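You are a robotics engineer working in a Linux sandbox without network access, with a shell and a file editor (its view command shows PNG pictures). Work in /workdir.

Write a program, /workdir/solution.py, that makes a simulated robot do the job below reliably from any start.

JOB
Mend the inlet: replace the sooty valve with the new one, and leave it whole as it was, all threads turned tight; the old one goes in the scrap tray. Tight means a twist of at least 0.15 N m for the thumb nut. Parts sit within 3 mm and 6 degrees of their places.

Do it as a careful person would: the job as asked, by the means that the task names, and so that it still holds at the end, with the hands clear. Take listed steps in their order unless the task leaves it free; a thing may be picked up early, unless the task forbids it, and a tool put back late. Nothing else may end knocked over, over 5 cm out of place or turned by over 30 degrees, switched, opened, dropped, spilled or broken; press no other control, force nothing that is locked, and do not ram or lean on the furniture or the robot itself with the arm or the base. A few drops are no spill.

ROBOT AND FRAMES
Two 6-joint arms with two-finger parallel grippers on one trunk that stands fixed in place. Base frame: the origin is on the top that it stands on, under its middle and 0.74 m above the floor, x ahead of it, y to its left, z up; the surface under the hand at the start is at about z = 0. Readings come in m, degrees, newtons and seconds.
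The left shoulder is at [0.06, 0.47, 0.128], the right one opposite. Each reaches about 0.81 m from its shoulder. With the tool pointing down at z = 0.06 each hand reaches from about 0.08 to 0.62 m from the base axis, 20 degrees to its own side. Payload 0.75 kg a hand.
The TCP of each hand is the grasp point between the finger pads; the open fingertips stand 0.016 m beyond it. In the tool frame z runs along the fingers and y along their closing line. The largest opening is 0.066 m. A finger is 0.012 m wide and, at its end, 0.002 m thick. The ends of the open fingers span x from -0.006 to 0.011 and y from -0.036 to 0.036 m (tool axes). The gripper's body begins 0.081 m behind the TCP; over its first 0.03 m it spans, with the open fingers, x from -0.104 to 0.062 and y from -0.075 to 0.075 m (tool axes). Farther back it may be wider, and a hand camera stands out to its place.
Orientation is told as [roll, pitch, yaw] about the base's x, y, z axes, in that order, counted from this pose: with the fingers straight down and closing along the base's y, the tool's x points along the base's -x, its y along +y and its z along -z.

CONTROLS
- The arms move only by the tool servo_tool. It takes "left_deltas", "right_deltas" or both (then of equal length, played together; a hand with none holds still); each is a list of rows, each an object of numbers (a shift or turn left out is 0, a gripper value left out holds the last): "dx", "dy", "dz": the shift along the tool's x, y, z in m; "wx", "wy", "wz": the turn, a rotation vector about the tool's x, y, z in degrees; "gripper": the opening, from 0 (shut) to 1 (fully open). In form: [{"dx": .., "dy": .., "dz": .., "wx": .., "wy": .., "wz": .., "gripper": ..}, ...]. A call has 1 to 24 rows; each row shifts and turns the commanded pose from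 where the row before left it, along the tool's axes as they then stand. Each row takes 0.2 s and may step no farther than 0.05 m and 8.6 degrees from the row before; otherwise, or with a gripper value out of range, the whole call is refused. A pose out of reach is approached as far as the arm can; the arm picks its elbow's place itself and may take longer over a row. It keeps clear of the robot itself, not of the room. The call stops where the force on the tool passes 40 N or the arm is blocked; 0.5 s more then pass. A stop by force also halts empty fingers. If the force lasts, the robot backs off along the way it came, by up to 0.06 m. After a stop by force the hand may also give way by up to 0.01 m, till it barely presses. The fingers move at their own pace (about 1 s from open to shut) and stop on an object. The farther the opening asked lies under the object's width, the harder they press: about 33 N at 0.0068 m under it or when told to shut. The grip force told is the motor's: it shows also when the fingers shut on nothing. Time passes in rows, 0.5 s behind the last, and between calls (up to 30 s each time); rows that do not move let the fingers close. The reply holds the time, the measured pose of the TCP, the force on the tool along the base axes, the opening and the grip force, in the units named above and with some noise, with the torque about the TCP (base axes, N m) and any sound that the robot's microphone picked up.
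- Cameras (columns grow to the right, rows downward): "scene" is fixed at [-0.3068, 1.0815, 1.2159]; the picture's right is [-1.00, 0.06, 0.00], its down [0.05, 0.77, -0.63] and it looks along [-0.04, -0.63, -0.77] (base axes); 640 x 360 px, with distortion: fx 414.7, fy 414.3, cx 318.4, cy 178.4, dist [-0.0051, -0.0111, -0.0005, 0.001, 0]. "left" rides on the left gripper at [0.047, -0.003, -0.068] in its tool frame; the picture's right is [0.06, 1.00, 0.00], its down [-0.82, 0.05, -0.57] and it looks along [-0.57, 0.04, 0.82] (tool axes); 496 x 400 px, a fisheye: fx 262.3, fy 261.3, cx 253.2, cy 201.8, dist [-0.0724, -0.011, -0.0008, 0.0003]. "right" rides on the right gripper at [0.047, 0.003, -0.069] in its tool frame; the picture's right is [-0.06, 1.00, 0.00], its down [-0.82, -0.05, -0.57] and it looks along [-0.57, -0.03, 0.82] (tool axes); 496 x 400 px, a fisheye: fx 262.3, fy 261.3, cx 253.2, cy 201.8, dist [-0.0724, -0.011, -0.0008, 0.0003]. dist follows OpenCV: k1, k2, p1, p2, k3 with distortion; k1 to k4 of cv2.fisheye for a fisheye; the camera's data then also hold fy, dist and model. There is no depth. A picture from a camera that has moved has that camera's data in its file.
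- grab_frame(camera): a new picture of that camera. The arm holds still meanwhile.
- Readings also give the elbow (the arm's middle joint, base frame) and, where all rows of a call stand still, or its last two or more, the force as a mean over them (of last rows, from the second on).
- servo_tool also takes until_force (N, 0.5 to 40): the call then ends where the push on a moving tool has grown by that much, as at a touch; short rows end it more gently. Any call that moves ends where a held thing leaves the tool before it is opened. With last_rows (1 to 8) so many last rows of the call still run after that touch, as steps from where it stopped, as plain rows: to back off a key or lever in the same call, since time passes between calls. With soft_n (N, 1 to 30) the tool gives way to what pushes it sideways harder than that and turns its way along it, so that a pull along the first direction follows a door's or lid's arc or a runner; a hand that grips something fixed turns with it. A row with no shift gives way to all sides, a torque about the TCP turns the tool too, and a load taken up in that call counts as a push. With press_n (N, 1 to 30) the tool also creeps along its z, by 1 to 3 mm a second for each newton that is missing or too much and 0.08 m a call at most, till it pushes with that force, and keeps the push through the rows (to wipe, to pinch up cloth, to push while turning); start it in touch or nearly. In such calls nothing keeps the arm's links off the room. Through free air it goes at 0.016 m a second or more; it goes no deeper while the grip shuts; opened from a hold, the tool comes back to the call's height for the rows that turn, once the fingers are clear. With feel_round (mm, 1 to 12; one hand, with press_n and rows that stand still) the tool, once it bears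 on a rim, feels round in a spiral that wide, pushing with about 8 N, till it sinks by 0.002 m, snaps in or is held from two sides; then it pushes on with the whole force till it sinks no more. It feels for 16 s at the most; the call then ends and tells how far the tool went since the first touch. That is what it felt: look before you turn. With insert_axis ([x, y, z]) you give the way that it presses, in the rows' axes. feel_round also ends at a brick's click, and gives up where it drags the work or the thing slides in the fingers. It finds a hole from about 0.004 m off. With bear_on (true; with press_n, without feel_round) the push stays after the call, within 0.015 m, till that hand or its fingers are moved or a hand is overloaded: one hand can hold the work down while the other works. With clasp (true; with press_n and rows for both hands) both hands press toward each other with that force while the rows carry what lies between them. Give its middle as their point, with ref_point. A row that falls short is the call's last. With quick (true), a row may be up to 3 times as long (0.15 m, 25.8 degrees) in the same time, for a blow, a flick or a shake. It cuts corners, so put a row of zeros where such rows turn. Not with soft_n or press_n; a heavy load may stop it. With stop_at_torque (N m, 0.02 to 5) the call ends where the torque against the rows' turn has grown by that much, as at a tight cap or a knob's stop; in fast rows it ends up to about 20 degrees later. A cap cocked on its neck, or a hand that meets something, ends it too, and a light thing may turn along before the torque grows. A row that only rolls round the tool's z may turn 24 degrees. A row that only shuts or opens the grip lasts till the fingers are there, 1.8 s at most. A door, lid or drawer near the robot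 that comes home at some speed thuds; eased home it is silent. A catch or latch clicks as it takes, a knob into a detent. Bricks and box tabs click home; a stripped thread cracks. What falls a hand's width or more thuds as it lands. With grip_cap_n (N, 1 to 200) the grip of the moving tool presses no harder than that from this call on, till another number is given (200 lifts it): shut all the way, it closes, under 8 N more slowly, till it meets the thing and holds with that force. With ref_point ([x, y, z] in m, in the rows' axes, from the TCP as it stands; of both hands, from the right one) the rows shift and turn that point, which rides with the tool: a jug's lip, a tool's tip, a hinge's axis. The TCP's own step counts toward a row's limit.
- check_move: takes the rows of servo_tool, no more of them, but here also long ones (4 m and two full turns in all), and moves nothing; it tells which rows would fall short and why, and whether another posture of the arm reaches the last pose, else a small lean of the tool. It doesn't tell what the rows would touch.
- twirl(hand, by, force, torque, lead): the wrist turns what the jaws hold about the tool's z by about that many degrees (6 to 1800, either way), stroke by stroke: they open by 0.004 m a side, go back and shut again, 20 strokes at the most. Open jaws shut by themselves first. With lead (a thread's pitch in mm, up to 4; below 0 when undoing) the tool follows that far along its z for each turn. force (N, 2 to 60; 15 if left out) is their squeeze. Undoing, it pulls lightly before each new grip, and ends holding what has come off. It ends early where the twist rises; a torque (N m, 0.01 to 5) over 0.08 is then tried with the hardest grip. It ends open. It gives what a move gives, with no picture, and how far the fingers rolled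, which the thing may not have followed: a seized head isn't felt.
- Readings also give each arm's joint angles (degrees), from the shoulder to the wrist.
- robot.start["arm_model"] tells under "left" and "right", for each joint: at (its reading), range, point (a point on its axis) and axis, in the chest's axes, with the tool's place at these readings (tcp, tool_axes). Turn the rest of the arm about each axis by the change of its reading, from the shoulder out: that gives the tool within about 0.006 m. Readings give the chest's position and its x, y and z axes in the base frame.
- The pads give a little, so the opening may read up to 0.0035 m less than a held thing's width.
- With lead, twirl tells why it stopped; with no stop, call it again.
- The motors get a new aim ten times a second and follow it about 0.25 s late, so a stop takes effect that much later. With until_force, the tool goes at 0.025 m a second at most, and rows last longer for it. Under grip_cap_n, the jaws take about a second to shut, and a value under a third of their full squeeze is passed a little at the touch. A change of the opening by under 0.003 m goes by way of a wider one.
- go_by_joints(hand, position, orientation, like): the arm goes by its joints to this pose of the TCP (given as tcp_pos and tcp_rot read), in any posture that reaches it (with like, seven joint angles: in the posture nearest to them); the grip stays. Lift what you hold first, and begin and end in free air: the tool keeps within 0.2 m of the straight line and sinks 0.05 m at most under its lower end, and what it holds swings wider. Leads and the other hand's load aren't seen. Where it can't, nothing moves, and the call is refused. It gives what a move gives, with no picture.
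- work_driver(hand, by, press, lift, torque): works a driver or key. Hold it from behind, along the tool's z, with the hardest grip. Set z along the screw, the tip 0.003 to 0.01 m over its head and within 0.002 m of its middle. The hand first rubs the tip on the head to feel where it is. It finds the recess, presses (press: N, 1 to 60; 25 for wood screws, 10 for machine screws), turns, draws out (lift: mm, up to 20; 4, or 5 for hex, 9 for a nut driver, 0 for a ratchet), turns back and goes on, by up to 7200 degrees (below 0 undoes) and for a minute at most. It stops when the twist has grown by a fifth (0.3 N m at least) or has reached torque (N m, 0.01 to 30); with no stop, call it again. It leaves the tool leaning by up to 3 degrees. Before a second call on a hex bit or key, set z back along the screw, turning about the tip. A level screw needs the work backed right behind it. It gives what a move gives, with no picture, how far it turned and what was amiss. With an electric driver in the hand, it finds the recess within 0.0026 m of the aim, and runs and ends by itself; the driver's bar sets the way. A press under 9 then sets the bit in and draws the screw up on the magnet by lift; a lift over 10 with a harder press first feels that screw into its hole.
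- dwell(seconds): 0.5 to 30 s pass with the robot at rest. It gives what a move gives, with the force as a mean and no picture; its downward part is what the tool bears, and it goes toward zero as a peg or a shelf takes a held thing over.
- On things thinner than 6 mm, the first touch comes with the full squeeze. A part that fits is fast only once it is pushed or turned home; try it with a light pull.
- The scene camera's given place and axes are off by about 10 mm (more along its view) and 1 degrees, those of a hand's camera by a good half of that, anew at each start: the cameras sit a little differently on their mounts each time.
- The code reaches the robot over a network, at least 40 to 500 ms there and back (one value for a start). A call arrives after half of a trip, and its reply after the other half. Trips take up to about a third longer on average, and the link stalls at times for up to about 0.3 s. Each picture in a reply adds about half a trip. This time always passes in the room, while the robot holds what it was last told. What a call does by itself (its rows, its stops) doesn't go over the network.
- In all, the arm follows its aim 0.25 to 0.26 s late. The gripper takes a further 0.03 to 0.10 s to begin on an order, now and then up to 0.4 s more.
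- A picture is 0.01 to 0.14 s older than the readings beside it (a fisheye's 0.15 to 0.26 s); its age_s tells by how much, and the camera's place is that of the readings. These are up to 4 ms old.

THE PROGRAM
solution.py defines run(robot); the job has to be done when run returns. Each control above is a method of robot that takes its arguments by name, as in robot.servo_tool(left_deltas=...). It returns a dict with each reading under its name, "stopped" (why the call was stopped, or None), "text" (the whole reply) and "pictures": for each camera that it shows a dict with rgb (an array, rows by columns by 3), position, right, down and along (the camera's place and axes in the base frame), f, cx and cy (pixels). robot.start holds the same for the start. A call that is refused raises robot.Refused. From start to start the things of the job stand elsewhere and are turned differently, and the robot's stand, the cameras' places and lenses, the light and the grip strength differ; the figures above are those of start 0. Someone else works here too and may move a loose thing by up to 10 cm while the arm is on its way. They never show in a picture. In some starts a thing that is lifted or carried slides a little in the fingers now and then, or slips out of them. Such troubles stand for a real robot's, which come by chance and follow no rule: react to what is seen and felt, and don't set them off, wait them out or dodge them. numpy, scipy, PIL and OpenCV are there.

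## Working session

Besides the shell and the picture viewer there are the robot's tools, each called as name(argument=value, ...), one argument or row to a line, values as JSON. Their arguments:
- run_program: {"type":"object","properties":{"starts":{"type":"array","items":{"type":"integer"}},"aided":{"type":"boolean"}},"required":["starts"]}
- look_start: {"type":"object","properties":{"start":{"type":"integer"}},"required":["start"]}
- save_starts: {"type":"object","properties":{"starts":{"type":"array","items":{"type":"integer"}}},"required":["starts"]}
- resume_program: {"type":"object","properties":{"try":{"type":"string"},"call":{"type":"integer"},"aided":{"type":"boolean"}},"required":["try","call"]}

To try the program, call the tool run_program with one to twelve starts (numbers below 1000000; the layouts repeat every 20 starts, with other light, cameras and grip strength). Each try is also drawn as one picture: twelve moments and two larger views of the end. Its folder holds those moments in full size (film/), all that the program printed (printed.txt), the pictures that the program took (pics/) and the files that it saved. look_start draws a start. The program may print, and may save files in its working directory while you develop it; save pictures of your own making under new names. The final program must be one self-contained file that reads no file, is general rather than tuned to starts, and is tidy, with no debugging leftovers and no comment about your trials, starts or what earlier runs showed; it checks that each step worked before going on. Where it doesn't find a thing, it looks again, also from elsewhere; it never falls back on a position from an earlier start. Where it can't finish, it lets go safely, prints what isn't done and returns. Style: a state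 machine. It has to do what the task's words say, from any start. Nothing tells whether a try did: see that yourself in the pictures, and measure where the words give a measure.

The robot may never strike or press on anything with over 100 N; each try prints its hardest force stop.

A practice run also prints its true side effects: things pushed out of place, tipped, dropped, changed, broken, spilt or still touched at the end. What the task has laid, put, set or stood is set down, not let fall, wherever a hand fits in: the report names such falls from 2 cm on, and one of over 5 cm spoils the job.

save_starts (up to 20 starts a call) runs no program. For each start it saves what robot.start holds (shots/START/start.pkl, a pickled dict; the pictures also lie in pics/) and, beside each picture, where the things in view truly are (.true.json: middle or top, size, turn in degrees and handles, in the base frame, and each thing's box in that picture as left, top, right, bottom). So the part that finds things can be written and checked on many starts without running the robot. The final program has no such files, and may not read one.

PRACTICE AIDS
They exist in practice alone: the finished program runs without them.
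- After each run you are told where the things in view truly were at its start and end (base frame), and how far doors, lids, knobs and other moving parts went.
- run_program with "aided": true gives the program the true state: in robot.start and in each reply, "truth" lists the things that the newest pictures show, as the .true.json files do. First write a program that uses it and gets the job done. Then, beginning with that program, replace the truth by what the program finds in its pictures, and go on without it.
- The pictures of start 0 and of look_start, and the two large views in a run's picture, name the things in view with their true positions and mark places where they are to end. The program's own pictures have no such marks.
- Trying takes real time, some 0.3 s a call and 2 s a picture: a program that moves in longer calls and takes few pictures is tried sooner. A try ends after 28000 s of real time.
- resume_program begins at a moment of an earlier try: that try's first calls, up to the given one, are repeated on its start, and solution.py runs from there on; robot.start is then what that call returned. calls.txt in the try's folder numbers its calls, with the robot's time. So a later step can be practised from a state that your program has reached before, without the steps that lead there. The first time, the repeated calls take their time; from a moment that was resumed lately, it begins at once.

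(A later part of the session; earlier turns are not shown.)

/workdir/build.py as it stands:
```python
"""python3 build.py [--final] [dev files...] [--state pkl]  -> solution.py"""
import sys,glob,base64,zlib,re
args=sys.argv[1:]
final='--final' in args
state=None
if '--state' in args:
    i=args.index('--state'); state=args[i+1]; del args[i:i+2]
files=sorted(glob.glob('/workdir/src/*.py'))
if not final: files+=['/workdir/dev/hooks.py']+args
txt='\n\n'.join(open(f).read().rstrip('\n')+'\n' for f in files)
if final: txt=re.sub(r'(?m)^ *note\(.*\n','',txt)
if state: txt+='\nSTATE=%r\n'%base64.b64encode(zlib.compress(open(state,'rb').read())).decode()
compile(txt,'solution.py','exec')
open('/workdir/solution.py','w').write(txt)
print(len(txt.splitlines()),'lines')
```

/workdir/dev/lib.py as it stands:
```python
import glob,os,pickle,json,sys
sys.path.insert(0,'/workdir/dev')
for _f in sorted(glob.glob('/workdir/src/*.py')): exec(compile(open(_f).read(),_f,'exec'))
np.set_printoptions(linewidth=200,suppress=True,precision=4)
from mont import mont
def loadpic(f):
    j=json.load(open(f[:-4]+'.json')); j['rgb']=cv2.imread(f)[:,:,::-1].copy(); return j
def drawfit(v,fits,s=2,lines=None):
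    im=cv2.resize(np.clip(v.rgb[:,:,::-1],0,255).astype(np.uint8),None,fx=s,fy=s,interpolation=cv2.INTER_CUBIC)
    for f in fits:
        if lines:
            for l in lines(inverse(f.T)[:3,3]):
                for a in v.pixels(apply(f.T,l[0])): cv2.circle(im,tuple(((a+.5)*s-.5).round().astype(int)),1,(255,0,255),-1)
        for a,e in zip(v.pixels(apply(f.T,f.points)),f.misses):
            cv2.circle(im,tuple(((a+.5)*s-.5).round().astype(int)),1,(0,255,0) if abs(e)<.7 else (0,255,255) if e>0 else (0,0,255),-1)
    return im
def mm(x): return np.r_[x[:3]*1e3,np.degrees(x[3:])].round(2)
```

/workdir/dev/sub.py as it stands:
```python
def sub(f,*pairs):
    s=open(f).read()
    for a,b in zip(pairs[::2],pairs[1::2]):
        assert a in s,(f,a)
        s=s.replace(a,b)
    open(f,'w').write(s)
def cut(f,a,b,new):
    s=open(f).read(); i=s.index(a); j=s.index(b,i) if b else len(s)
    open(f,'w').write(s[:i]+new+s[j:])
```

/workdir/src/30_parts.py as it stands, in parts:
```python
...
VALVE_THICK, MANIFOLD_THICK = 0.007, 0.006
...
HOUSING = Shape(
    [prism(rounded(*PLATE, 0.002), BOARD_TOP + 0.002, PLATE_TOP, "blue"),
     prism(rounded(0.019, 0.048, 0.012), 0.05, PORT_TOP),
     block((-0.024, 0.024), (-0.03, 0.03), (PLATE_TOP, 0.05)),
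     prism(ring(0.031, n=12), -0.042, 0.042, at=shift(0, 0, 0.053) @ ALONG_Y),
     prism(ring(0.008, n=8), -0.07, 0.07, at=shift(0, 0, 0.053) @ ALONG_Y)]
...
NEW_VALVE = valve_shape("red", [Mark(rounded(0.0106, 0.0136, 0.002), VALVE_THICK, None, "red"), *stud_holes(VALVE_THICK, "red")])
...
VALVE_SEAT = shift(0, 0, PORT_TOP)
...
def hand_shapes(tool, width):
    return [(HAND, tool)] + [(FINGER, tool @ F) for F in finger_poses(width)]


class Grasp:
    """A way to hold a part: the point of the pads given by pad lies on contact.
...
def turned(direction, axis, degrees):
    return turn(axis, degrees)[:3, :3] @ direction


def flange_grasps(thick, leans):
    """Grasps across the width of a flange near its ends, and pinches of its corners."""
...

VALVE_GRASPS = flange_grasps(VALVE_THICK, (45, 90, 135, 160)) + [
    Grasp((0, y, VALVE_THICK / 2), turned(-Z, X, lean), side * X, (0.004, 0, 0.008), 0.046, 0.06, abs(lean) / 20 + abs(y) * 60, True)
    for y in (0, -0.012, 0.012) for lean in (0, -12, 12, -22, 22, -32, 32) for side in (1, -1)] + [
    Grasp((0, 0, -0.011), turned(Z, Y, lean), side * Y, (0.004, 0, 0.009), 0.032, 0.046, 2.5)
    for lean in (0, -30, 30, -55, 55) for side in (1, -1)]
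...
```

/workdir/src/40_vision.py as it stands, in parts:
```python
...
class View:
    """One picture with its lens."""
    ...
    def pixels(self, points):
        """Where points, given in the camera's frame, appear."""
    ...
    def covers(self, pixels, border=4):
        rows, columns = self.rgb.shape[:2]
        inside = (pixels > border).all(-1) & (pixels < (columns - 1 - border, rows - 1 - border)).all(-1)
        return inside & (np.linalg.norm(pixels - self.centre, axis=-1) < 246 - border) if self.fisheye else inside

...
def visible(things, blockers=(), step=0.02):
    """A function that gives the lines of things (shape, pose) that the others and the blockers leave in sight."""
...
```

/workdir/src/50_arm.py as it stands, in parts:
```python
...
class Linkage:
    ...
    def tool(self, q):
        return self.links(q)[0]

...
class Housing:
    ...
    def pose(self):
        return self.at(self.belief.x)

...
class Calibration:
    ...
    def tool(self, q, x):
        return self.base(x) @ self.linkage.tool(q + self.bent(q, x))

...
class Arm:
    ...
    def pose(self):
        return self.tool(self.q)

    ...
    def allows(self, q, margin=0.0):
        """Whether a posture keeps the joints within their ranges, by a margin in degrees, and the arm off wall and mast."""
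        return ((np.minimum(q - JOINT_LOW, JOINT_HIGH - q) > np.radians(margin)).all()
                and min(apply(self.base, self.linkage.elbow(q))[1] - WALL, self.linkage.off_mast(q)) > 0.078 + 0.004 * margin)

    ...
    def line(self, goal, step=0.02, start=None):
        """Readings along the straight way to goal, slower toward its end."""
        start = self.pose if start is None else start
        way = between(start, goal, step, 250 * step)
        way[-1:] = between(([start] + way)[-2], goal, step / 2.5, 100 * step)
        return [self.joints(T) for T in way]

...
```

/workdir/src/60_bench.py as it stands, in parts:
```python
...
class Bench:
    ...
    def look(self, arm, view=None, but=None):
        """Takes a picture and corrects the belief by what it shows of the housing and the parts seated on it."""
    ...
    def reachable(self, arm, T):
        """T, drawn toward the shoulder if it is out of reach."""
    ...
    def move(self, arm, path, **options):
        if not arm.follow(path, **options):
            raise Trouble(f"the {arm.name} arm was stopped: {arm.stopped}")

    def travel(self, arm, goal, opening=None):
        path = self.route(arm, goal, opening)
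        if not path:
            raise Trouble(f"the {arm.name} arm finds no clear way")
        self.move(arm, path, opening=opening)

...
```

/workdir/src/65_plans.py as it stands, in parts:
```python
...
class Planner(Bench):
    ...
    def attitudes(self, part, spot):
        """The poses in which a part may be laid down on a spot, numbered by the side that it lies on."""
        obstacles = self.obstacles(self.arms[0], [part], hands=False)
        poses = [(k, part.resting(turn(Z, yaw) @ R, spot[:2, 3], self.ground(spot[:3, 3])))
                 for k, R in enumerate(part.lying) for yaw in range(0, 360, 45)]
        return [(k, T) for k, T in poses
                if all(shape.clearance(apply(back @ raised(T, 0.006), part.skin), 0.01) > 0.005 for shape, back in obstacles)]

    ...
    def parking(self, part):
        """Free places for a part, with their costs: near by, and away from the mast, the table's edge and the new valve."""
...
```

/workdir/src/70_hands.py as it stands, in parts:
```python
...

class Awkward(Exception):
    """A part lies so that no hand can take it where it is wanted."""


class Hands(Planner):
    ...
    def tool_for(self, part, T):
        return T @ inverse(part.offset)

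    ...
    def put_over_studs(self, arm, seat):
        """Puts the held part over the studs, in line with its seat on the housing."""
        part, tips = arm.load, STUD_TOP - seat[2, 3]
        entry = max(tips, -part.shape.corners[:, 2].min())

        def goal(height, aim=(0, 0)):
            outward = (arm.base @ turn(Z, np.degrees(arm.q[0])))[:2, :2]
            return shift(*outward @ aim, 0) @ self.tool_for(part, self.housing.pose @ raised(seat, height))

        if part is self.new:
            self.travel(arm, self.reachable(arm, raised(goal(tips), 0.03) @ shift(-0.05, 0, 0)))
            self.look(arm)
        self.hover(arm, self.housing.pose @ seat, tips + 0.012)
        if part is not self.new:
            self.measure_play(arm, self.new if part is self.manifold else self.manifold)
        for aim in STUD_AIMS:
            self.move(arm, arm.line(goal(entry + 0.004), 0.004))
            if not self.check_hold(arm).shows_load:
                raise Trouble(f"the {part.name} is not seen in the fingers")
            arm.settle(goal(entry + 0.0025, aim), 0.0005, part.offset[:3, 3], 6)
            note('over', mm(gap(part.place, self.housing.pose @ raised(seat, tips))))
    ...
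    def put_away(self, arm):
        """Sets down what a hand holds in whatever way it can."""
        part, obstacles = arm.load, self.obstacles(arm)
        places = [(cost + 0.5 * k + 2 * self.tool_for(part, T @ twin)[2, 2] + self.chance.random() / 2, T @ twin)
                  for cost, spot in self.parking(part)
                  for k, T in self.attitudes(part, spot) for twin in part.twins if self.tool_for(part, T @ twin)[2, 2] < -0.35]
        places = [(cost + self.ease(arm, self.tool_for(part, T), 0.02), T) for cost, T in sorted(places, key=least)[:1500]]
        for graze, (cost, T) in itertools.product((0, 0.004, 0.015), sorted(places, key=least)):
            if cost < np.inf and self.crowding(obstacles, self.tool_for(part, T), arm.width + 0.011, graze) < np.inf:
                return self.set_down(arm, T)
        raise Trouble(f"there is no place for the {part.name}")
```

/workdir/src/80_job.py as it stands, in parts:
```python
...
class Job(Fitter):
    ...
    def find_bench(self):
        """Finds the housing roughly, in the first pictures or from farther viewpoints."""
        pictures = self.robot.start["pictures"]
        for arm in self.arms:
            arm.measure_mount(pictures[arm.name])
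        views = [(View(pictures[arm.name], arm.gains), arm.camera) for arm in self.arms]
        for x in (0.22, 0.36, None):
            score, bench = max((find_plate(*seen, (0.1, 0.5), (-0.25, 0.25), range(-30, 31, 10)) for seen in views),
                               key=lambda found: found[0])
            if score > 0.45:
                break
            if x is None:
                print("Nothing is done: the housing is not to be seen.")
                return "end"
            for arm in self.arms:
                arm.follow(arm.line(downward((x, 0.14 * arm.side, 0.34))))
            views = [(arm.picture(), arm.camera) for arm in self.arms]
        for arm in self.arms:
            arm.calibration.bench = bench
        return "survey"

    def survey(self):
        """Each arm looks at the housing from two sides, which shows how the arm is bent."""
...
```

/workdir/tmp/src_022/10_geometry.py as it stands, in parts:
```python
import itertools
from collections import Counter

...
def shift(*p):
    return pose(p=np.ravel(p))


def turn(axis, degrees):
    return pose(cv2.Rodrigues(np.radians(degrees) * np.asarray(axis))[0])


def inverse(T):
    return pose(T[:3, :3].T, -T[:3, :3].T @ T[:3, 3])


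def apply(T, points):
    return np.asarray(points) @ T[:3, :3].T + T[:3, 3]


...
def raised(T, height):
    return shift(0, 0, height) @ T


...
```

```bash
cd /workdir; cat > dev/t46.py <<'EOF'
from lib import *
v=View(loadpic('/workdir/start0/pics/000_left.png'))
axes = np.array([[0.0595, 0.998, 0], [-0.817, 0.049, -0.5745], [-0.5742, 0.034, 0.818]])
mount = pose(Rotation.from_matrix(axes.T).as_matrix(), (0.047, -0.003, -0.069))
def count(tool,g):
    cam=tool@mount
    lines=visible([(HOUSING,np.eye(4))],hand_shapes(tool,.046)[1:]+[(NEW_VALVE,tool@inverse(g.T))])
    return sum(v.covers(v.pixels(apply(inverse(cam),l[0]))).sum() for l in lines(cam[:3,3]))
for k,g in enumerate(VALVE_GRASPS):
    if g.firm:
      for tw in (0,):
        T=raised(VALVE_SEAT@turn(Z,tw),.023)@g.T
        print(k,g.contact[1],np.round(T[:3,2],2),'final',count(raised(T,.012),g),'|',[int(count(raised(T,.03)@shift(a),g)) for a in ((-.05,0,0),(-.08,0,0),(0.05,0,0),(0,.05,0),(0,-.05,0),(0,.07,0),(0,-.07,0),(-0.02,.05,0))])
EOF
cd dev; python3 t46.py
```

```text
56 0.0 [ 0.  0. -1.] final 61 | [30, 34, 0, 54, 32, 28, 28, 40]
57 0.0 [ 0.  0. -1.] final 63 | [21, 38, 0, 55, 33, 27, 28, 40]
58 0.0 [ 0.   -0.21 -0.98] final 22 | [33, 16, 4, 13, 20, 10, 19, 30]
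59 0.0 [ 0.   -0.21 -0.98] final 24 | [49, 47, 0, 32, 30, 15, 12, 33]
60 0.0 [ 0.    0.21 -0.98] final 26 | [49, 52, 0, 35, 31, 14, 12, 34]
61 0.0 [ 0.    0.21 -0.98] final 22 | [35, 16, 4, 13, 21, 11, 19, 29]
62 0.0 [ 0.   -0.37 -0.93] final 34 | [18, 31, 47, 8, 13, 5, 11, 5]
63 0.0 [ 0.   -0.37 -0.93] final 18 | [48, 71, 0, 27, 25, 13, 9, 23]
64 0.0 [ 0.    0.37 -0.93] final 19 | [51, 77, 0, 30, 25, 12, 9, 24]
65 0.0 [ 0.    0.37 -0.93] final 23 | [21, 30, 48, 13, 10, 11, 8, 22]
66 0.0 [ 0.   -0.53 -0.85] final 52 | [28, 5, 22, 8, 28, 7, 30, 9]
67 0.0 [ 0.   -0.53 -0.85] final 15 | [47, 72, 0, 14, 12, 4, 1, 17]
68 0.0 [ 0.    0.53 -0.85] final 14 | [53, 79, 0, 14, 12, 3, 1, 19]
69 0.0 [ 0.    0.53 -0.85] final 52 | [28, 5, 23, 28, 9, 25, 8, 9]
70 -0.012 [ 0.  0. -1.] final 33 | [3, 3, 0, 40, 15, 15, 11, 29]
71 -0.012 [ 0.  0. -1.] final 63 | [56, 61, 2, 57, 38, 36, 34, 64]
72 -0.012 [ 0.   -0.21 -0.98] final 5 | [0, 0, 0, 5, 8, 1, 6, 23]
73 -0.012 [ 0.   -0.21 -0.98] final 38 | [60, 69, 0, 32, 28, 21, 17, 51]
74 -0.012 [ 0.    0.21 -0.98] final 28 | [36, 31, 0, 36, 32, 12, 10, 32]
75 -0.012 [ 0.    0.21 -0.98] final 45 | [61, 46, 43, 33, 39, 32, 42, 58]
76 -0.012 [ 0.   -0.37 -0.93] final 2 | [0, 0, 2, 0, 1, 0, 0, 0]
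77 -0.012 [ 0.   -0.37 -0.93] final 17 | [50, 85, 0, 24, 22, 15, 11, 24]
78 -0.012 [ 0.    0.37 -0.93] final 24 | [42, 68, 0, 25, 20, 2, 0, 27]
79 -0.012 [ 0.    0.37 -0.93] final 61 | [58, 33, 56, 49, 24, 46, 23, 43]
80 -0.012 [ 0.   -0.53 -0.85] final 4 | [0, 0, 6, 0, 0, 0, 0, 0]
81 -0.012 [ 0.   -0.53 -0.85] final 15 | [51, 68, 0, 14, 12, 8, 3, 15]
82 -0.012 [ 0.    0.53 -0.85] final 17 | [55, 81, 7, 17, 15, 2, 1, 21]
83 -0.012 [ 0.    0.53 -0.85] final 71 | [32, 18, 62, 50, 24, 47, 22, 35]
84 0.012 [ 0.  0. -1.] final 63 | [58, 60, 2, 57, 38, 35, 34, 65]
85 0.012 [ 0.  0. -1.] final 33 | [4, 3, 0, 41, 15, 16, 12, 29]
86 0.012 [ 0.   -0.21 -0.98] final 56 | [60, 39, 43, 32, 40, 33, 43, 40]
87 0.012 [ 0.   -0.21 -0.98] final 26 | [35, 28, 0, 34, 32, 12, 9, 31]
88 0.012 [ 0.    0.21 -0.98] final 40 | [67, 73, 0, 34, 28, 21, 17, 53]
89 0.012 [ 0.    0.21 -0.98] final 5 | [0, 0, 0, 5, 8, 1, 6, 23]
90 0.012 [ 0.   -0.37 -0.93] final 64 | [53, 32, 56, 22, 49, 19, 46, 17]
91 0.012 [ 0.   -0.37 -0.93] final 20 | [37, 62, 0, 22, 20, 2, 0, 24]
92 0.012 [ 0.    0.37 -0.93] final 17 | [55, 90, 0, 25, 22, 16, 12, 24]
93 0.012 [ 0.    0.37 -0.93] final 3 | [0, 0, 2, 0, 1, 0, 0, 0]
94 0.012 [ 0.   -0.53 -0.85] final 72 | [34, 18, 66, 24, 52, 20, 48, 25]
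95 0.012 [ 0.   -0.53 -0.85] final 17 | [50, 74, 7, 17, 15, 3, 2, 19]
96 0.012 [ 0.    0.53 -0.85] final 15 | [56, 76, 0, 15, 13, 8, 3, 15]
97 0.012 [ 0.    0.53 -0.85] final 4 | [0, 0, 4, 0, 0, 0, 0, 0]
```

```bash
cd /workdir; grep -v "  fit\|none at" runs/029_start216/notes.txt | awk '/== start_nut/{c++} c==1 || c==2' | head -n 48 | cut -c1-150; grep -n "held thing" runs/029_start216/calls.txt | cut -c1-200
```

```text
289 == start_nut
289 plan thumb nut left g10 [-165. 238. 0.] to [-0. 37. 117.] cpu 1.0
291 look l 37/42 corr [0.1 0.7 -1.2 0.4 0.1 0.2] slid [-0.1 0.1 0.] at [-163 237 73]
291 fit thumb nut 68/70 moved [0.6 0.2 -1.9 -0.2 -0.2 0.4] tilt 1
294 close 0.0206 0.022
297 look l 7/7 corr [0. 0. 0. 0. 0. 0.] slid [0. 0. 0.] at [-163 238 55]
297 fit thumb nut 31/36 moved [-1. 1. -22.2 0.7 0.6 -0.2] tilt 2
297 hold 0.002 [1.4 -0.4 22.6 0.1 1.3 0.2]
297 TROUBLE the thumb nut has slipped
297 == recover
298 TROUBLE the right arm was stopped: stopped in row 1 (left hand): the held thing left the tool; the commanded pose is now the measured one
298 == recover
303 == survey
305 look r 161/178 corr [0.8 1.1 -0.3 0.1 -0.4 -0.3] slid [0.1 -0.1 0.] at [13 -60 234]
307 look r 122/148 corr [-0.4 -0.2 -0.4 -0.2 0. -0.1] slid [0. -0.1 0.] at [1 -61 194]
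310 look l 157/177 corr [-1. -0.3 1.4 -0.4 -0.1 -0.2] slid [0.2 -0.3 0.] at [12 58 236]
312 look l 130/143 corr [0. 0. 0. 0. 0. 0.1] slid [0. 0. 0.] at [0 59 198]
312 == search
314 look l 53/67 corr [-0.5 0.2 -1.2 0.3 0.1 -0.3] slid [0.1 0.1 -0.2] at [-164 356 231]
314 fit thumb nut 21/22 moved [1.7 -1. -1.8 -2.1 -0.6 -0.6] tilt 1
314 fit thumb nut 22/22 moved [0.3 -0.4 -2.9 0.2 -0.2 -1.9] tilt 0
314 fit thumb nut 21/21 moved [0.2 0.3 -1.9 -0.1 -0.3 -1.] tilt 0
314 found thumb nut False [-163.7 239.9 2.1 1.6 0.3 3.4]
314 == search
316 look l 48/62 corr [0.3 -0.2 0. 0. 0. 0.2] slid [0. 0.1 0.] at [-162 297 137]
316 fit thumb nut 43/44 moved [0.8 -1.2 -3.5 -1.1 -0.8 1.3] tilt 1
316 fit thumb nut 42/43 moved [0.1 1.2 -2.5 0.7 -0.3 0.6] tilt 1
316 fit thumb nut 41/42 moved [0.1 1.2 -2.7 0.9 -0.3 -0.1] tilt 1
316 found thumb nut True [-162.9 238.2 -2.2 0.8 -0.3 0.6]
316 == start_nut
316 plan thumb nut left g9 [-163. 238. -2.] to [0. 36. 117.] cpu 1.3
318 look l 5/7 corr [0. 0. 0. 0. 0. 0.] slid [0. 0. 0.] at [-163 238 68]
318 fit thumb nut 64/72 moved [-0.6 1.7 0.5 0.3 -0.1 0.7] tilt 1
324 close 0.0197 0.022
327 look l 0/0 corr [0. 0. 0. 0. 0. 0.] slid [0. 0. 0.] at [-165 243 54]
327 fit thumb nut 63/80 moved [-0.5 0.7 1.2 0. 0.7 0.1] tilt 2
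327 fit thumb nut 62/79 moved [-0.4 0.7 1.2 -0.1 0.5 0.1] tilt 1
327 hold 0.0188 [-0.7 -0.1 -1.2 0.5 -0.3 -0.1]
330 look l 156/174 corr [0.5 -1. -0.2 -0.1 0. 0.1] slid [0. 0. 0.] at [0 36 164]
330 fit thumb nut 72/85 moved [0.3 -0.1 0.3 0.2 -0.9 -0.2] tilt 1
330 fit thumb nut 70/85 moved [0.3 -0.2 0.3 0.2 -0.9 -0.2] tilt 1
330 hold 0.0188 [-0.4 0.1 -1.5 1.4 -0.6 0.1]
331 look l 51/51 corr [0. -0.1 0. 0. 0. 0.] slid [0. 0. 0.] at [0 36 164]
331 fit manifold 104/121 moved [0. 0. 0. -0.1 -0.1 -0.1] tilt 0
333 look l 156/175 corr [0. 0. -0.1 0. 0. 0.] slid [0. 0. 0.] at [1 35 159]
333 fit thumb nut 72/87 moved [0.2 -0.1 0.1 0.1 -0.3 0.1] tilt 0
333 fit thumb nut 72/87 moved [0.2 -0.1 0.1 0.1 -0.3 0.1] tilt 0
333 hold 0.0188 [-0.3 0.1 -1.6 1.7 -0.7 0.]
```

```bash
cd /workdir; PYTHONPATH=dev python3 - <<'EOF'
from sub import *
sub('src/80_job.py','''            arm.calibration.bench = bench
        return "survey"''','''            arm.calibration.bench = bench
            if not arm.allows(arm.q):
                self.move(arm, arm.line(self.reachable(arm, arm.pose)))
        return "survey"''')
sub('src/30_parts.py','''VALVE_GRASPS = flange_grasps(VALVE_THICK, (45, 90, 135, 160)) + [
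    Grasp((0, y, VALVE_THICK / 2), turned(-Z, X, lean), side * X, (0.004, 0, 0.008), 0.046, 0.06, abs(lean) / 20 + abs(y) * 60, True)
''','''# A valve whose longer end points into the camera hides the studs, so that such a grasp is not firm.
VALVE_GRASPS = flange_grasps(VALVE_THICK, (45, 90, 135, 160)) + [
    Grasp((0, y, VALVE_THICK / 2), turned(-Z, X, lean), side * X, (0.004, 0, 0.008), 0.046, 0.06, abs(lean) / 20 + abs(y) * 60,
          firm=max(y * side, lean * side) >= 0)
''')
sub('src/70_hands.py','''        if part is self.new:
            self.travel(arm, self.reachable(arm, raised(goal(tips), 0.03) @ shift(-0.05, 0, 0)))
            self.look(arm)
''','''        for aside in SIDE_STEPS if part is self.new else ():
            self.travel(arm, self.reachable(arm, raised(goal(tips), 0.03) @ shift(aside)))
            if self.look(arm).anchored:
                break
''','''

class Awkward''','''# Where the hand steps in turn, along its own axes, to see the housing past a held valve.
SIDE_STEPS = [(-0.05, 0, 0), (0, 0.05, 0), (0, -0.05, 0), (0.05, 0, 0)]


class Awkward''','''        places = [(cost + 0.5 * k + 2 * self.tool_for(part, T @ twin)[2, 2] + self.chance.random() / 2, T @ twin)
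                  for cost, spot in self.parking(part)
                  for k, T in self.attitudes(part, spot) for twin in part.twins if self.tool_for(part, T @ twin)[2, 2] < -0.35]
''','''        places = [(cost + 0.5 * k, T @ twin) for cost, spot in self.parking(part) for k, T in self.attitudes(part, spot) for twin in part.twins]
        places = [(cost + 2 * self.tool_for(part, T)[2, 2] + self.chance.random() / 2, T)
                  for cost, T in places if self.tool_for(part, T)[2, 2] < -0.35]
''')
EOF
sed -n 1,12p src/70_hands.py; sed -n 1,200p dev/mock.py
```

```text
# ------------------------------------------------------------------ handling the parts

# Where to aim in turn beside the studs, with x outward from the shoulder: the soft arm swings out a little as it sinks.
STUD_AIMS = [(-0.0007, 0), *ring(0.0009, -0.0007, n=6)[[3, 1, 5, 2, 4, 0]], *ring(0.0018, -0.0007, n=7)[[3, 6, 2, 5, 1, 4, 0]]]
# Where the hand steps in turn, along its own axes, to see the housing past a held valve.
SIDE_STEPS = [(-0.05, 0, 0), (0, 0.05, 0), (0, -0.05, 0), (0.05, 0, 0)]


class Awkward(Exception):
    """A part lies so that no hand can take it where it is wanted."""


"""kinematic mock: python3 dev/mock.py layouts N.. | drop PART seed count"""
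from off import *
import off,pickle,json,time
from t11 import fake
class V: anchored=True; shows_load=True; hints=[]
WAY=[0]
def follow(s,path,touching=False,opening=None):
    for q in path:
        if s.load: WAY[0]+=np.linalg.norm((s.tool(q)-s.pose)[:3,3])
        s.q=np.array(q)
    s.aim=s.q.copy()
    if opening is not None: s.width=opening
    return True
def grip(s,o,f=0): s.width=o; s.squeeze=0; return True
def roll(s,to,*a,**k): s.q=np.r_[s.q[:5],np.radians(to)]; s.aim=s.q.copy(); return True
Arm.follow,Arm.grip,Arm.roll=follow,grip,roll
Bench.look=lambda s,arm,view=None,but=None:V()
Bench.locate=lambda s,a,v,p:True
Bench.measure_play=lambda s,a,p:None
Bench.measure_hold=lambda s,a,v:True
class F: sound=True
def fp(s,a,v,p,T,*x): f=F(); f.place=T; return f
Bench.fit_part=fp
def foh(s,a,v,p): p.put(s.housing,p.place); return True
Bench.find_on_housing=foh
def close(s,arm,part,g): arm.width=g.width-.0005; s.hold(arm,part,g)
Hands.close=close
def td(s,arm,goal,b): arm.follow(arm.line(goal)); return True
Hands.touch_down=td
def take_off(s,nut):
    [(arm,g,_)],place=s.approach(nut,s.parking(nut),.02); arm.roll(-SWING)
    nut.put(arm,raised(s.on_stud(arm,nut,g),.0)); close(s,arm,nut,g); s.lift(arm,.027); s.set_down(arm,place)
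def run_down(s,nut):
    [(arm,g,_)],_=s.approach(nut,[(0,nut.place)],0); nut.offset=raised(nut.offset,-s.height(nut)); s.withdraw(arm,.03); return True
Fitter.take_off,Fitter.run_down=take_off,run_down
Fitter.turn_on=lambda s,a:a.roll(SWING)
Fitter.comes_off=lambda *a:False
off.dumps=lambda o:b''
os.makedirs('/tmp/mock',exist_ok=True)
def layout(n,sgn=1):
    os.chdir('/workdir'); job,th,h=fake(n); os.chdir('/tmp/mock'); v=th['new valve']; c=np.array(v['centre'])-h
    job.new.put(Table,job.new.resting(turn(Z,v['yaw']-90)@turn(Y,sgn*v['tilt']),c,v['foot_top_z'][0]+(0.002 if v['tilt']<20 else 0.016 if v['tilt']<60 else 0.004)))
    for a in job.arms: a.follow([a.joints(job.home(a))])
    return job
def go(job,stop=lambda s:False):
    out=[]; LOG['notes'].clear()
    while True:
        st=job.choose()
        if st=='inspect' or stop(st): return out
        WAY[0]=0; t=time.process_time()
        try:
            try: getattr(job,st)()
            except Awkward as e:
                job.errands.append(e.args); st='REARR'
                if len(job.errands)>6: raise Trouble('too many rearrangements')
                job.rearrange()
                for p in job.parts:
                    if p.lost: p.put(Table,raised(p.place,-min(c[2]-job.ground(c) for c in apply(p.place,p.shape.corners))))
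        except Awkward: return out+['%s FAIL awkward'%st]
        except Trouble as e: return out+['%s FAIL %s'%(st,e)]
        if st!='tighten': out.append('%s %.2f'%(st[:9],WAY[0]))
if __name__=='__main__' and sys.argv[1]=='layouts':
    for n in map(int,sys.argv[2:]):
        job=layout(n,1 if n<100 else -1); t=time.process_time(); o=go(job)
        print(n,job.arms[0].base[:2,3].round(2),' '.join(x.split(' ',1)[1] for x in o),'|',' '.join(x.split(' to ')[1].split(' cpu')[0] for x in LOG['notes'] if ' plan ' in x and ' to ' in x)[:48].replace('.',''),'%.0fs'%(time.process_time()-t),flush=True)
def stable(part,com):
    h=ConvexHull(part.shape.corners); eq=np.unique(h.equations.round(3),axis=0); out=[]
    # roll from random directions down to a local minimum of the centre's height
    rng=np.random.default_rng(0); P=part.shape.corners-com
    from scipy.optimize import minimize
    for _ in range(150):
        d=unit(rng.normal(size=3))
        for s in np.geomspace(.1,.002,400):
            c=unit(d+s*rng.normal(size=(12,3))); hh=(P@c.T).max(0)
            if hh.min()<(P@d).max(): d=c[hh.argmin()]
        for o in out:
            if angle(o[0],d)<6: o[1]+=1; break
        else: out.append([d,1])
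    return sorted(out,key=lambda o:-o[1])
COM=dict(nut=(0,0,.0225),manifold=(-.008,0,.011),new=(0,0,0),old=(0,0,0))
def scenario(kind,rng,lies):
    n=int(rng.integers(20)); job=layout(n); H=job.housing
    for p in job.nuts+[job.manifold]:
        c,T=min(job.parking(p),key=lambda o:o[0]+rng.random()*.5); p.put(Table,T)
    if kind!='old': job.old.put(Table,job.tray.place@job.old.resting(np.eye(4),(0,0),TRAY_FLOOR)); job.laid=True
    if kind in('nut','manifold'): job.new.put(H,VALVE_SEAT)
    if kind=='nut':
        job.manifold.put(H,MANIFOLD_SEAT)
        if rng.random()<.5: job.nuts[1].put(H,NUT_SEATS[rng.integers(2)]); job.tight.append(job.nuts[1])
    part=job.nuts[0] if kind=='nut' else getattr(job,kind)
    w=np.array([l[1] for l in lies],float)
    while True:
        d=lies[rng.choice(len(lies),p=w/w.sum())][0]
        if kind=='nut': d=np.array([np.hypot(*d[:2]),0,d[2]])
        p=np.r_[rng.uniform(-.22,.15),rng.uniform(-.33,.33 if kind!='old' else .1),0]
        T=part.resting(turn(Z,rng.uniform(0,360))@aligning(d,-Z),p,job.ground(p)); part.put(Table,T)
        pts=apply(T,part.skin)
        if min(s.clearance(apply(b,pts)) for s,b in job.obstacles(job.arms[0],[part]))>-.0005 and pts[:,0].max()<.16 and not(kind=='old' and job.in_tray(p)): return n,job,part,p,d
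if __name__=='__main__' and sys.argv[1]=='drop':
    kind=sys.argv[2]; job=layout(0); lies=stable(job.nuts[0] if kind=='nut' else getattr(job,kind),np.array(COM[kind]))
    if kind!='nut': print([(l[0].round(2).tolist(),l[1]) for l in lies])
    ok=hand=rear=0
    for seed in range(int(sys.argv[3]),int(sys.argv[4])):
        n,job,part,p,d=scenario(kind,np.random.default_rng(seed),lies); k=[0]
        want=dict(nut='start_nut',manifold='fit_manifold',new='fit_valve',old='scrap_old')[kind]
        o=go(job,lambda st:job.seated(part) or (kind=='old' and job.in_tray(part.middle)))
        plans=[x for x in LOG['notes'] if ' plan ' in x]
        for x in LOG['notes']:
            if ' detour ' in x: print('   ',seed,x[:130])
        if 'FAIL' in o[-1]: print(seed,'L%d'%n,(p[:2]*1000).round(),'down',d.round(2),'z->',part.place[:3,2].round(1),o[-1][:70],flush=True)
        else: ok+=1; rear+=len(job.errands); hand+=any('left' in x and 'right' in x for x in plans)
    print(kind,'ok',ok,'handovers',hand,'rearrangements',rear)
```

```bash
cd /workdir; python3 build.py; cd dev; (timeout 560 python3 mock.py layouts 0 1 2 3 4 5 6 7 8 9 > ../tmp/mock_a.txt 2>&1 &); timeout 560 python3 mock.py layouts 10 11 12 13 14 15 16 17 18 19 > ../tmp/mock_b.txt 2>&1; sleep 20; cat ../tmp/mock_a.txt ../tmp/mock_b.txt | cut -c1-150; cat chaos.py chaos2.py
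```

```text
2132 lines
0 [-0.26  0.08] 0.42 0.26 0.47 0.39 0.41 0.49 0.41 0.29 | [-165 -160 0] [70 -160 12] [14 -330 0]  29s
1 [-0.21 -0.02] 0.41 0.26 0.47 0.36 0.50 0.45 0.43 0.29 | [0 330 0] [70 -160 12] [14 -330 0] [-50 38s
2 [-0.21  0.03] 0.40 0.30 0.47 0.36 0.48 0.45 0.43 0.29 | [0 330 0] [70 -160 12] [14 -330 0] [-50 36s
3 [-0.31 -0.02] 0.41 0.30 0.48 0.39 0.56 0.49 0.40 0.29 | [70 330 0] [70 -160 12] [14 -330 0] [-5 33s
4 [-0.31 -0.02] 0.37 0.30 0.32 0.39 0.49 0.35 0.40 0.29 | [-210 200 0] [70 -160 12] [-151 80 0] [ 30s
5 [-0.31  0.03] 0.41 0.34 0.32 0.39 0.43 0.35 0.43 0.37 | [0 330 0] [-165 -160 0] [84 -160 12] [- 23s
6 [-0.36 -0.02] 0.40 0.34 0.47 0.39 0.42 0.49 0.39 0.33 | [-210 240 0] [-165 -160 0] [14 330 0] [ 21s
7 [-0.21  0.03] 0.33 0.42 0.44 0.36 0.51 0.43 0.36 0.44 | [70 -160 12] [70 -330 0] [-151 280 0] [ 38s
8 [-0.31 -0.02] 0.37 0.30 0.48 0.39 0.54 0.46 0.40 0.29 | [-210 200 0] [70 -160 12] [84 330 0] [- 25s
9 [-0.26 -0.02] 0.41 0.30 0.44 0.40 0.45 0.43 0.43 0.29 | [0 330 0] [70 -160 12] [-151 280 0] [-5 21s
10 [-0.36 -0.02] 0.35 0.34 0.31 0.39 0.56 0.33 0.37 0.33 | [-210 160 0] [-165 -160 0] [-151 -40 0] 36s
11 [-0.26  0.03] 0.41 0.26 0.47 0.40 0.64 0.49 0.43 0.29 | [0 330 0] [70 -160 12] [14 -330 0] [-50 33s
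12 [-0.31  0.08] 0.38 0.30 0.47 0.39 0.66 0.48 0.37 0.29 | [-165 -120 0] [70 -160 12] [14 -330 0]  33s
13 [-0.31 -0.02] 0.41 0.30 0.48 0.39 0.71 0.49 0.43 0.29 | [0 330 0] [70 -160 12] [14 -330 0] [-50 35s
14 [-0.31  0.03] 0.41 0.34 0.32 0.39 0.45 0.35 0.43 0.37 | [0 330 0] [-165 -160 0] [84 -160 12] [- 22s
15 [-0.26  0.03] 0.53 0.26 0.47 0.40 0.73 0.49 0.36 0.36 | [-165 -200 0] [70 -160 12] [14 -330 0]  39s
16 [-0.26 -0.02] 0.37 0.30 0.47 0.40 0.62 0.49 0.39 0.29 | [-165 240 0] [70 -160 12] [14 330 0] [- 37s
17 [-0.26  0.03] 0.41 0.26 0.47 0.40 0.43 0.49 0.43 0.29 | [0 330 0] [70 -160 12] [14 -330 0] [-50 25s
18 [-0.26 -0.02] 0.41 0.30 0.47 0.40 0.45 0.49 0.43 0.29 | [0 330 0] [70 -160 12] [14 -330 0] [-50 20s
19 [-0.26 -0.02] 0.41 0.30 0.47 0.40 0.58 0.49 0.40 0.29 | [70 330 0] [70 -160 12] [14 -330 0] [-5 30s
CH = dict(rng=None, due=None, drops=0, dropped=set(), now=0)
_hear = Arm.hear
def hear(s, reply):
    CH['now'] = reply['time']
    return _hear(s, reply)
Arm.hear = hear
_hold = Hands.hold
def hold(s, arm, part, grasp):
    if CH['rng'] is None: CH['rng'] = np.random.default_rng(int(s.robot.start['pictures']['scene']['rgb'].astype(np.int64).sum()))
    rng, key = CH['rng'], s.parts.index(part)
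    CH['due'] = None
    if key not in CH['dropped'] and CH['drops'] < 2 and rng.random() < (0.36 if s.laid else 0.14):
        CH['due'] = CH['now'] + rng.uniform(2, 23)
    return _hold(s, arm, part, grasp)
Hands.hold = hold
_move = Bench.move
def move(s, arm, path, **k):
    part = arm.load
    if part and part.carrier is arm and CH['due'] and not k.get('touching') and CH['now'] + 0.2 * len(path) + 1 > CH['due'] and arm.squeeze > 3:
        n = int(np.clip((CH['due'] - CH['now']) / 0.2, 1, len(path)))
        CH['due'] = None; CH['drops'] += 1; CH['dropped'].add(s.parts.index(part))
        _move(s, arm, path[:n], **k)
        note('DROP', part.name, (1000 * part.middle).round())
        arm.grip(arm.width + 0.014); arm.grip(0, 35)
        raise Trouble('dropped the ' + part.name)
    return _move(s, arm, path, **k)
Bench.move = move
CH = dict(rng=None, due=None, drops=0, dropped=set())
_hold = Hands.hold
def hold(s, arm, part, grasp):
    if CH['rng'] is None: CH['rng'] = np.random.default_rng(int(s.robot.start['pictures']['scene']['rgb'].astype(np.int64).sum()))
    rng, key = CH['rng'], s.parts.index(part)
    CH['due'] = None
    p = (0.25 if part in s.nuts else 0.7) if s.laid else (0.0 if part in s.nuts else 0.22)
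    if key not in CH['dropped'] and CH['drops'] < 2 and rng.random() < p:
        CH['due'] = rng.uniform(0.004, 0.035)
    return _hold(s, arm, part, grasp)
Hands.hold = hold
_move = Bench.move
def move(s, arm, path, **k):
    part = arm.load
    if part and part.carrier is arm and CH['due'] and not k.get('touching') and arm.squeeze > 3:
        seats = [s.housing.pose @ T for T in s.seats(part)] or [s.housing.pose]
        far = [min(np.linalg.norm((arm.tool(q) @ part.offset - T)[:2, 3]) for T in seats) for q in path]
        n = next((i + 1 for i, d in enumerate(far) if (d < CH['due']) == s.laid), 0)
        if n:
            CH['due'] = None; CH['drops'] += 1; CH['dropped'].add(s.parts.index(part))
            _move(s, arm, path[:n], **k)
            note('DROP', part.name, (1000 * part.middle).round())
            arm.grip(arm.width + 0.014); arm.grip(0, 35)
            raise Trouble('dropped the ' + part.name)
    return _move(s, arm, path, **k)
Bench.move = move
```

View /workdir/runs/029_start241/film.png

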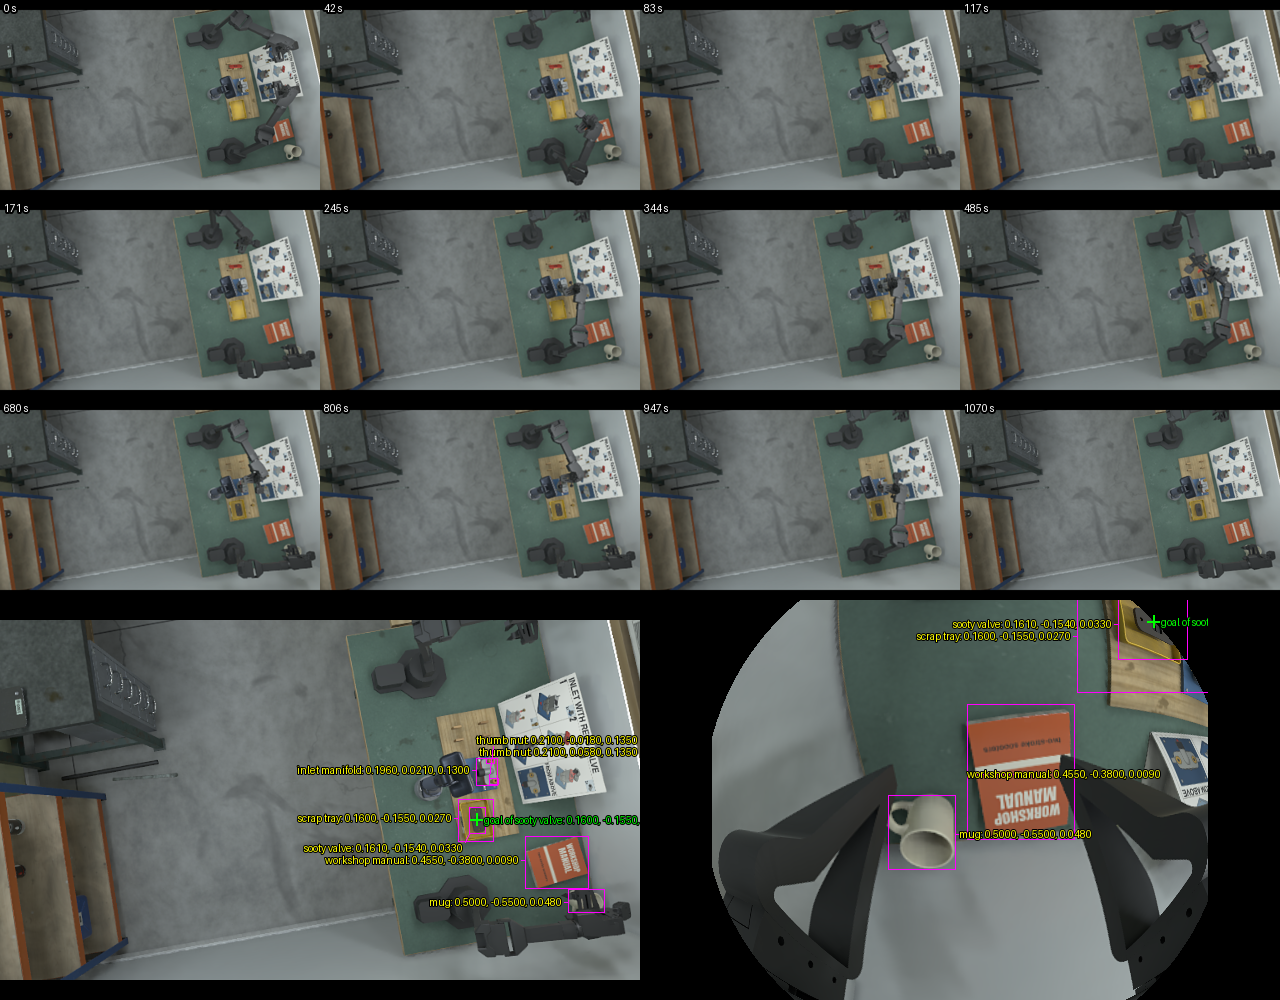

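```bash
cd /workdir; ls tmp | head -n 80 | tr '\n' ' '; ls runs/029_start241/film | tr '\n' ' '
```

```text
65_sweep.py 70_sweep.py a.png a.txt b.png b.txt cal3.pkl col.npy dropruns.txt fing.pkl h0.png h1.png h2.png h3.png holds m.png m2.png mancase_024_start68_161.pkl mancase_024_start68_164.pkl mancase_024_start68_170.pkl mancase_024_start68_172.pkl mancase_024_start68_174.pkl mancase_024_start68_176.pkl mancase_024_start68_179.pkl mancase_024_start68_186.pkl mancase_024_start68_188.pkl mancase_024_start68_191.pkl mancase_024_start68_193.pkl mancase_024_start68_196.pkl mancase_024_start68_198.pkl mancase_024_start68_200.pkl mancase_024_start68_205.pkl mancase_024_start68_215.pkl mancase_024_start68_217.pkl mancase_024_start68_232.pkl mancase_024_start68_234.pkl mancase_024_start68_238.pkl mancase_024_start68_242.pkl mancase_024_start68_244.pkl mancase_024_start68_250.pkl mancase_024_start68_254.pkl mancase_024_start68_257.pkl mancase_024_start68_260.pkl mancase_024_start68_262.pkl mancase_024_start68_265.pkl mancase_024_start68_268.pkl mancase_024_start68_270.pkl mancase_024_start68_277.pkl mancase_024_start68_279.pkl mancase_024_start68_281.pkl mancase_024_start69_162.pkl mancase_024_start69_171.pkl mancase_024_start69_177.pkl mancase_024_start69_180.pkl mancase_024_start69_183.pkl mancase_024_start72_251.pkl mancase_024_start72_253.pkl mancase_024_start72_266.pkl mancase_024_start72_272.pkl mancase_024_start72_274.pkl mancase_024_start72_280.pkl mancase_024_start72_283.pkl mancase_024_start72_285.pkl mancase_024_start72_287.pkl mancase_024_start72_292.pkl mancase_024_start72_298.pkl mancase_024_start72_302.pkl mancase_024_start72_304.pkl mancase_024_start72_307.pkl mancase_024_start72_311.pkl mancase_024_start72_315.pkl mancase_024_start72_318.pkl mancase_024_start72_320.pkl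 mancase_024_start72_323.pkl mancase_024_start72_328.pkl mancase_024_start72_330.pkl mancase_024_start72_333.pkl mancase_024_start72_335.pkl mancase_024_start72_339.pkl mancase_024_start72_343.pkl 00_0s.png 01_42s.png 02_83s.png 03_117s.png 04_171s.png 05_245s.png 06_344s.png 07_485s.png 08_680s.png 09_806s.png 10_947s.png 11_1070s.png 
```

```bash
cd /workdir; PYTHONPATH=dev python3 - <<'EOF'
from sub import *
sub('src/10_geometry.py','''import itertools
''','''"""Replaces the reed valve of the inlet.

Both thumb nuts and the manifold come off, the sooty valve goes in the scrap tray, the new valve and the manifold
go over the studs, and the nuts are turned down till they are tight.

Every part is found by fitting its shape to the edges in the pictures of the hand cameras. The same pictures keep
correcting a model of where the soft arms truly are. The state machine, Job, chooses each step by how the parts
lie, so that after a slip or a drop it finds the part again and carries on from there.
"""

import itertools
''')
EOF
python3 build.py --final; python3 - <<'EOF'
import ast,sys
src=open('/workdir/solution.py').read(); t=ast.parse(src)
# unused locals and names
for f in ast.walk(t):
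    if isinstance(f,ast.FunctionDef):
        st={n.id for n in ast.walk(f) if isinstance(n,ast.Name) and isinstance(n.ctx,ast.Store)}|{a.arg for a in f.args.args}
        ld={n.id for n in ast.walk(f) if isinstance(n,ast.Name) and isinstance(n.ctx,ast.Load)}
        u=st-ld-{'_','self'}
        if u: print(f.name,u)
import re
names=[n.name for n in ast.walk(t) if isinstance(n,(ast.FunctionDef,ast.ClassDef))]+[x.id for n in t.body if isinstance(n,ast.Assign) for x in ast.walk(n.targets[0]) if isinstance(x,ast.Name)]
print([n for n in names if len(re.findall(r'\b'+n+r'\b',src))<2])
attrs={n.attr for n in ast.walk(t) if isinstance(n,ast.Attribute) and isinstance(n.ctx,ast.Store)}-{n.attr for n in ast.walk(t) if isinstance(n,ast.Attribute) and isinstance(n.ctx,ast.Load)}
print(attrs)
print(max(map(len,src.splitlines())), sum(len(l)>140 for l in src.splitlines()))
import builtins
allst={n.id for n in ast.walk(t) if isinstance(n,ast.Name) and isinstance(n.ctx,ast.Store)}|set(names)|{a.arg for n in ast.walk(t) if isinstance(n,ast.arguments) for a in n.args+n.kwonlyargs+[x for x in (n.vararg,n.kwarg) if x]}|set(dir(builtins))
print({n.id for n in ast.walk(t) if isinstance(n,ast.Name)}-allst)
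EOF
cp solution.py tmp/final_A.py
```

```text
2019 lines
[]
{'given'}
147 3
{'Counter', 'ConvexHull', 'awkward', 'trouble', 'np', 'itertools', 'cv2', 'Rotation', 'block_diag'}
```

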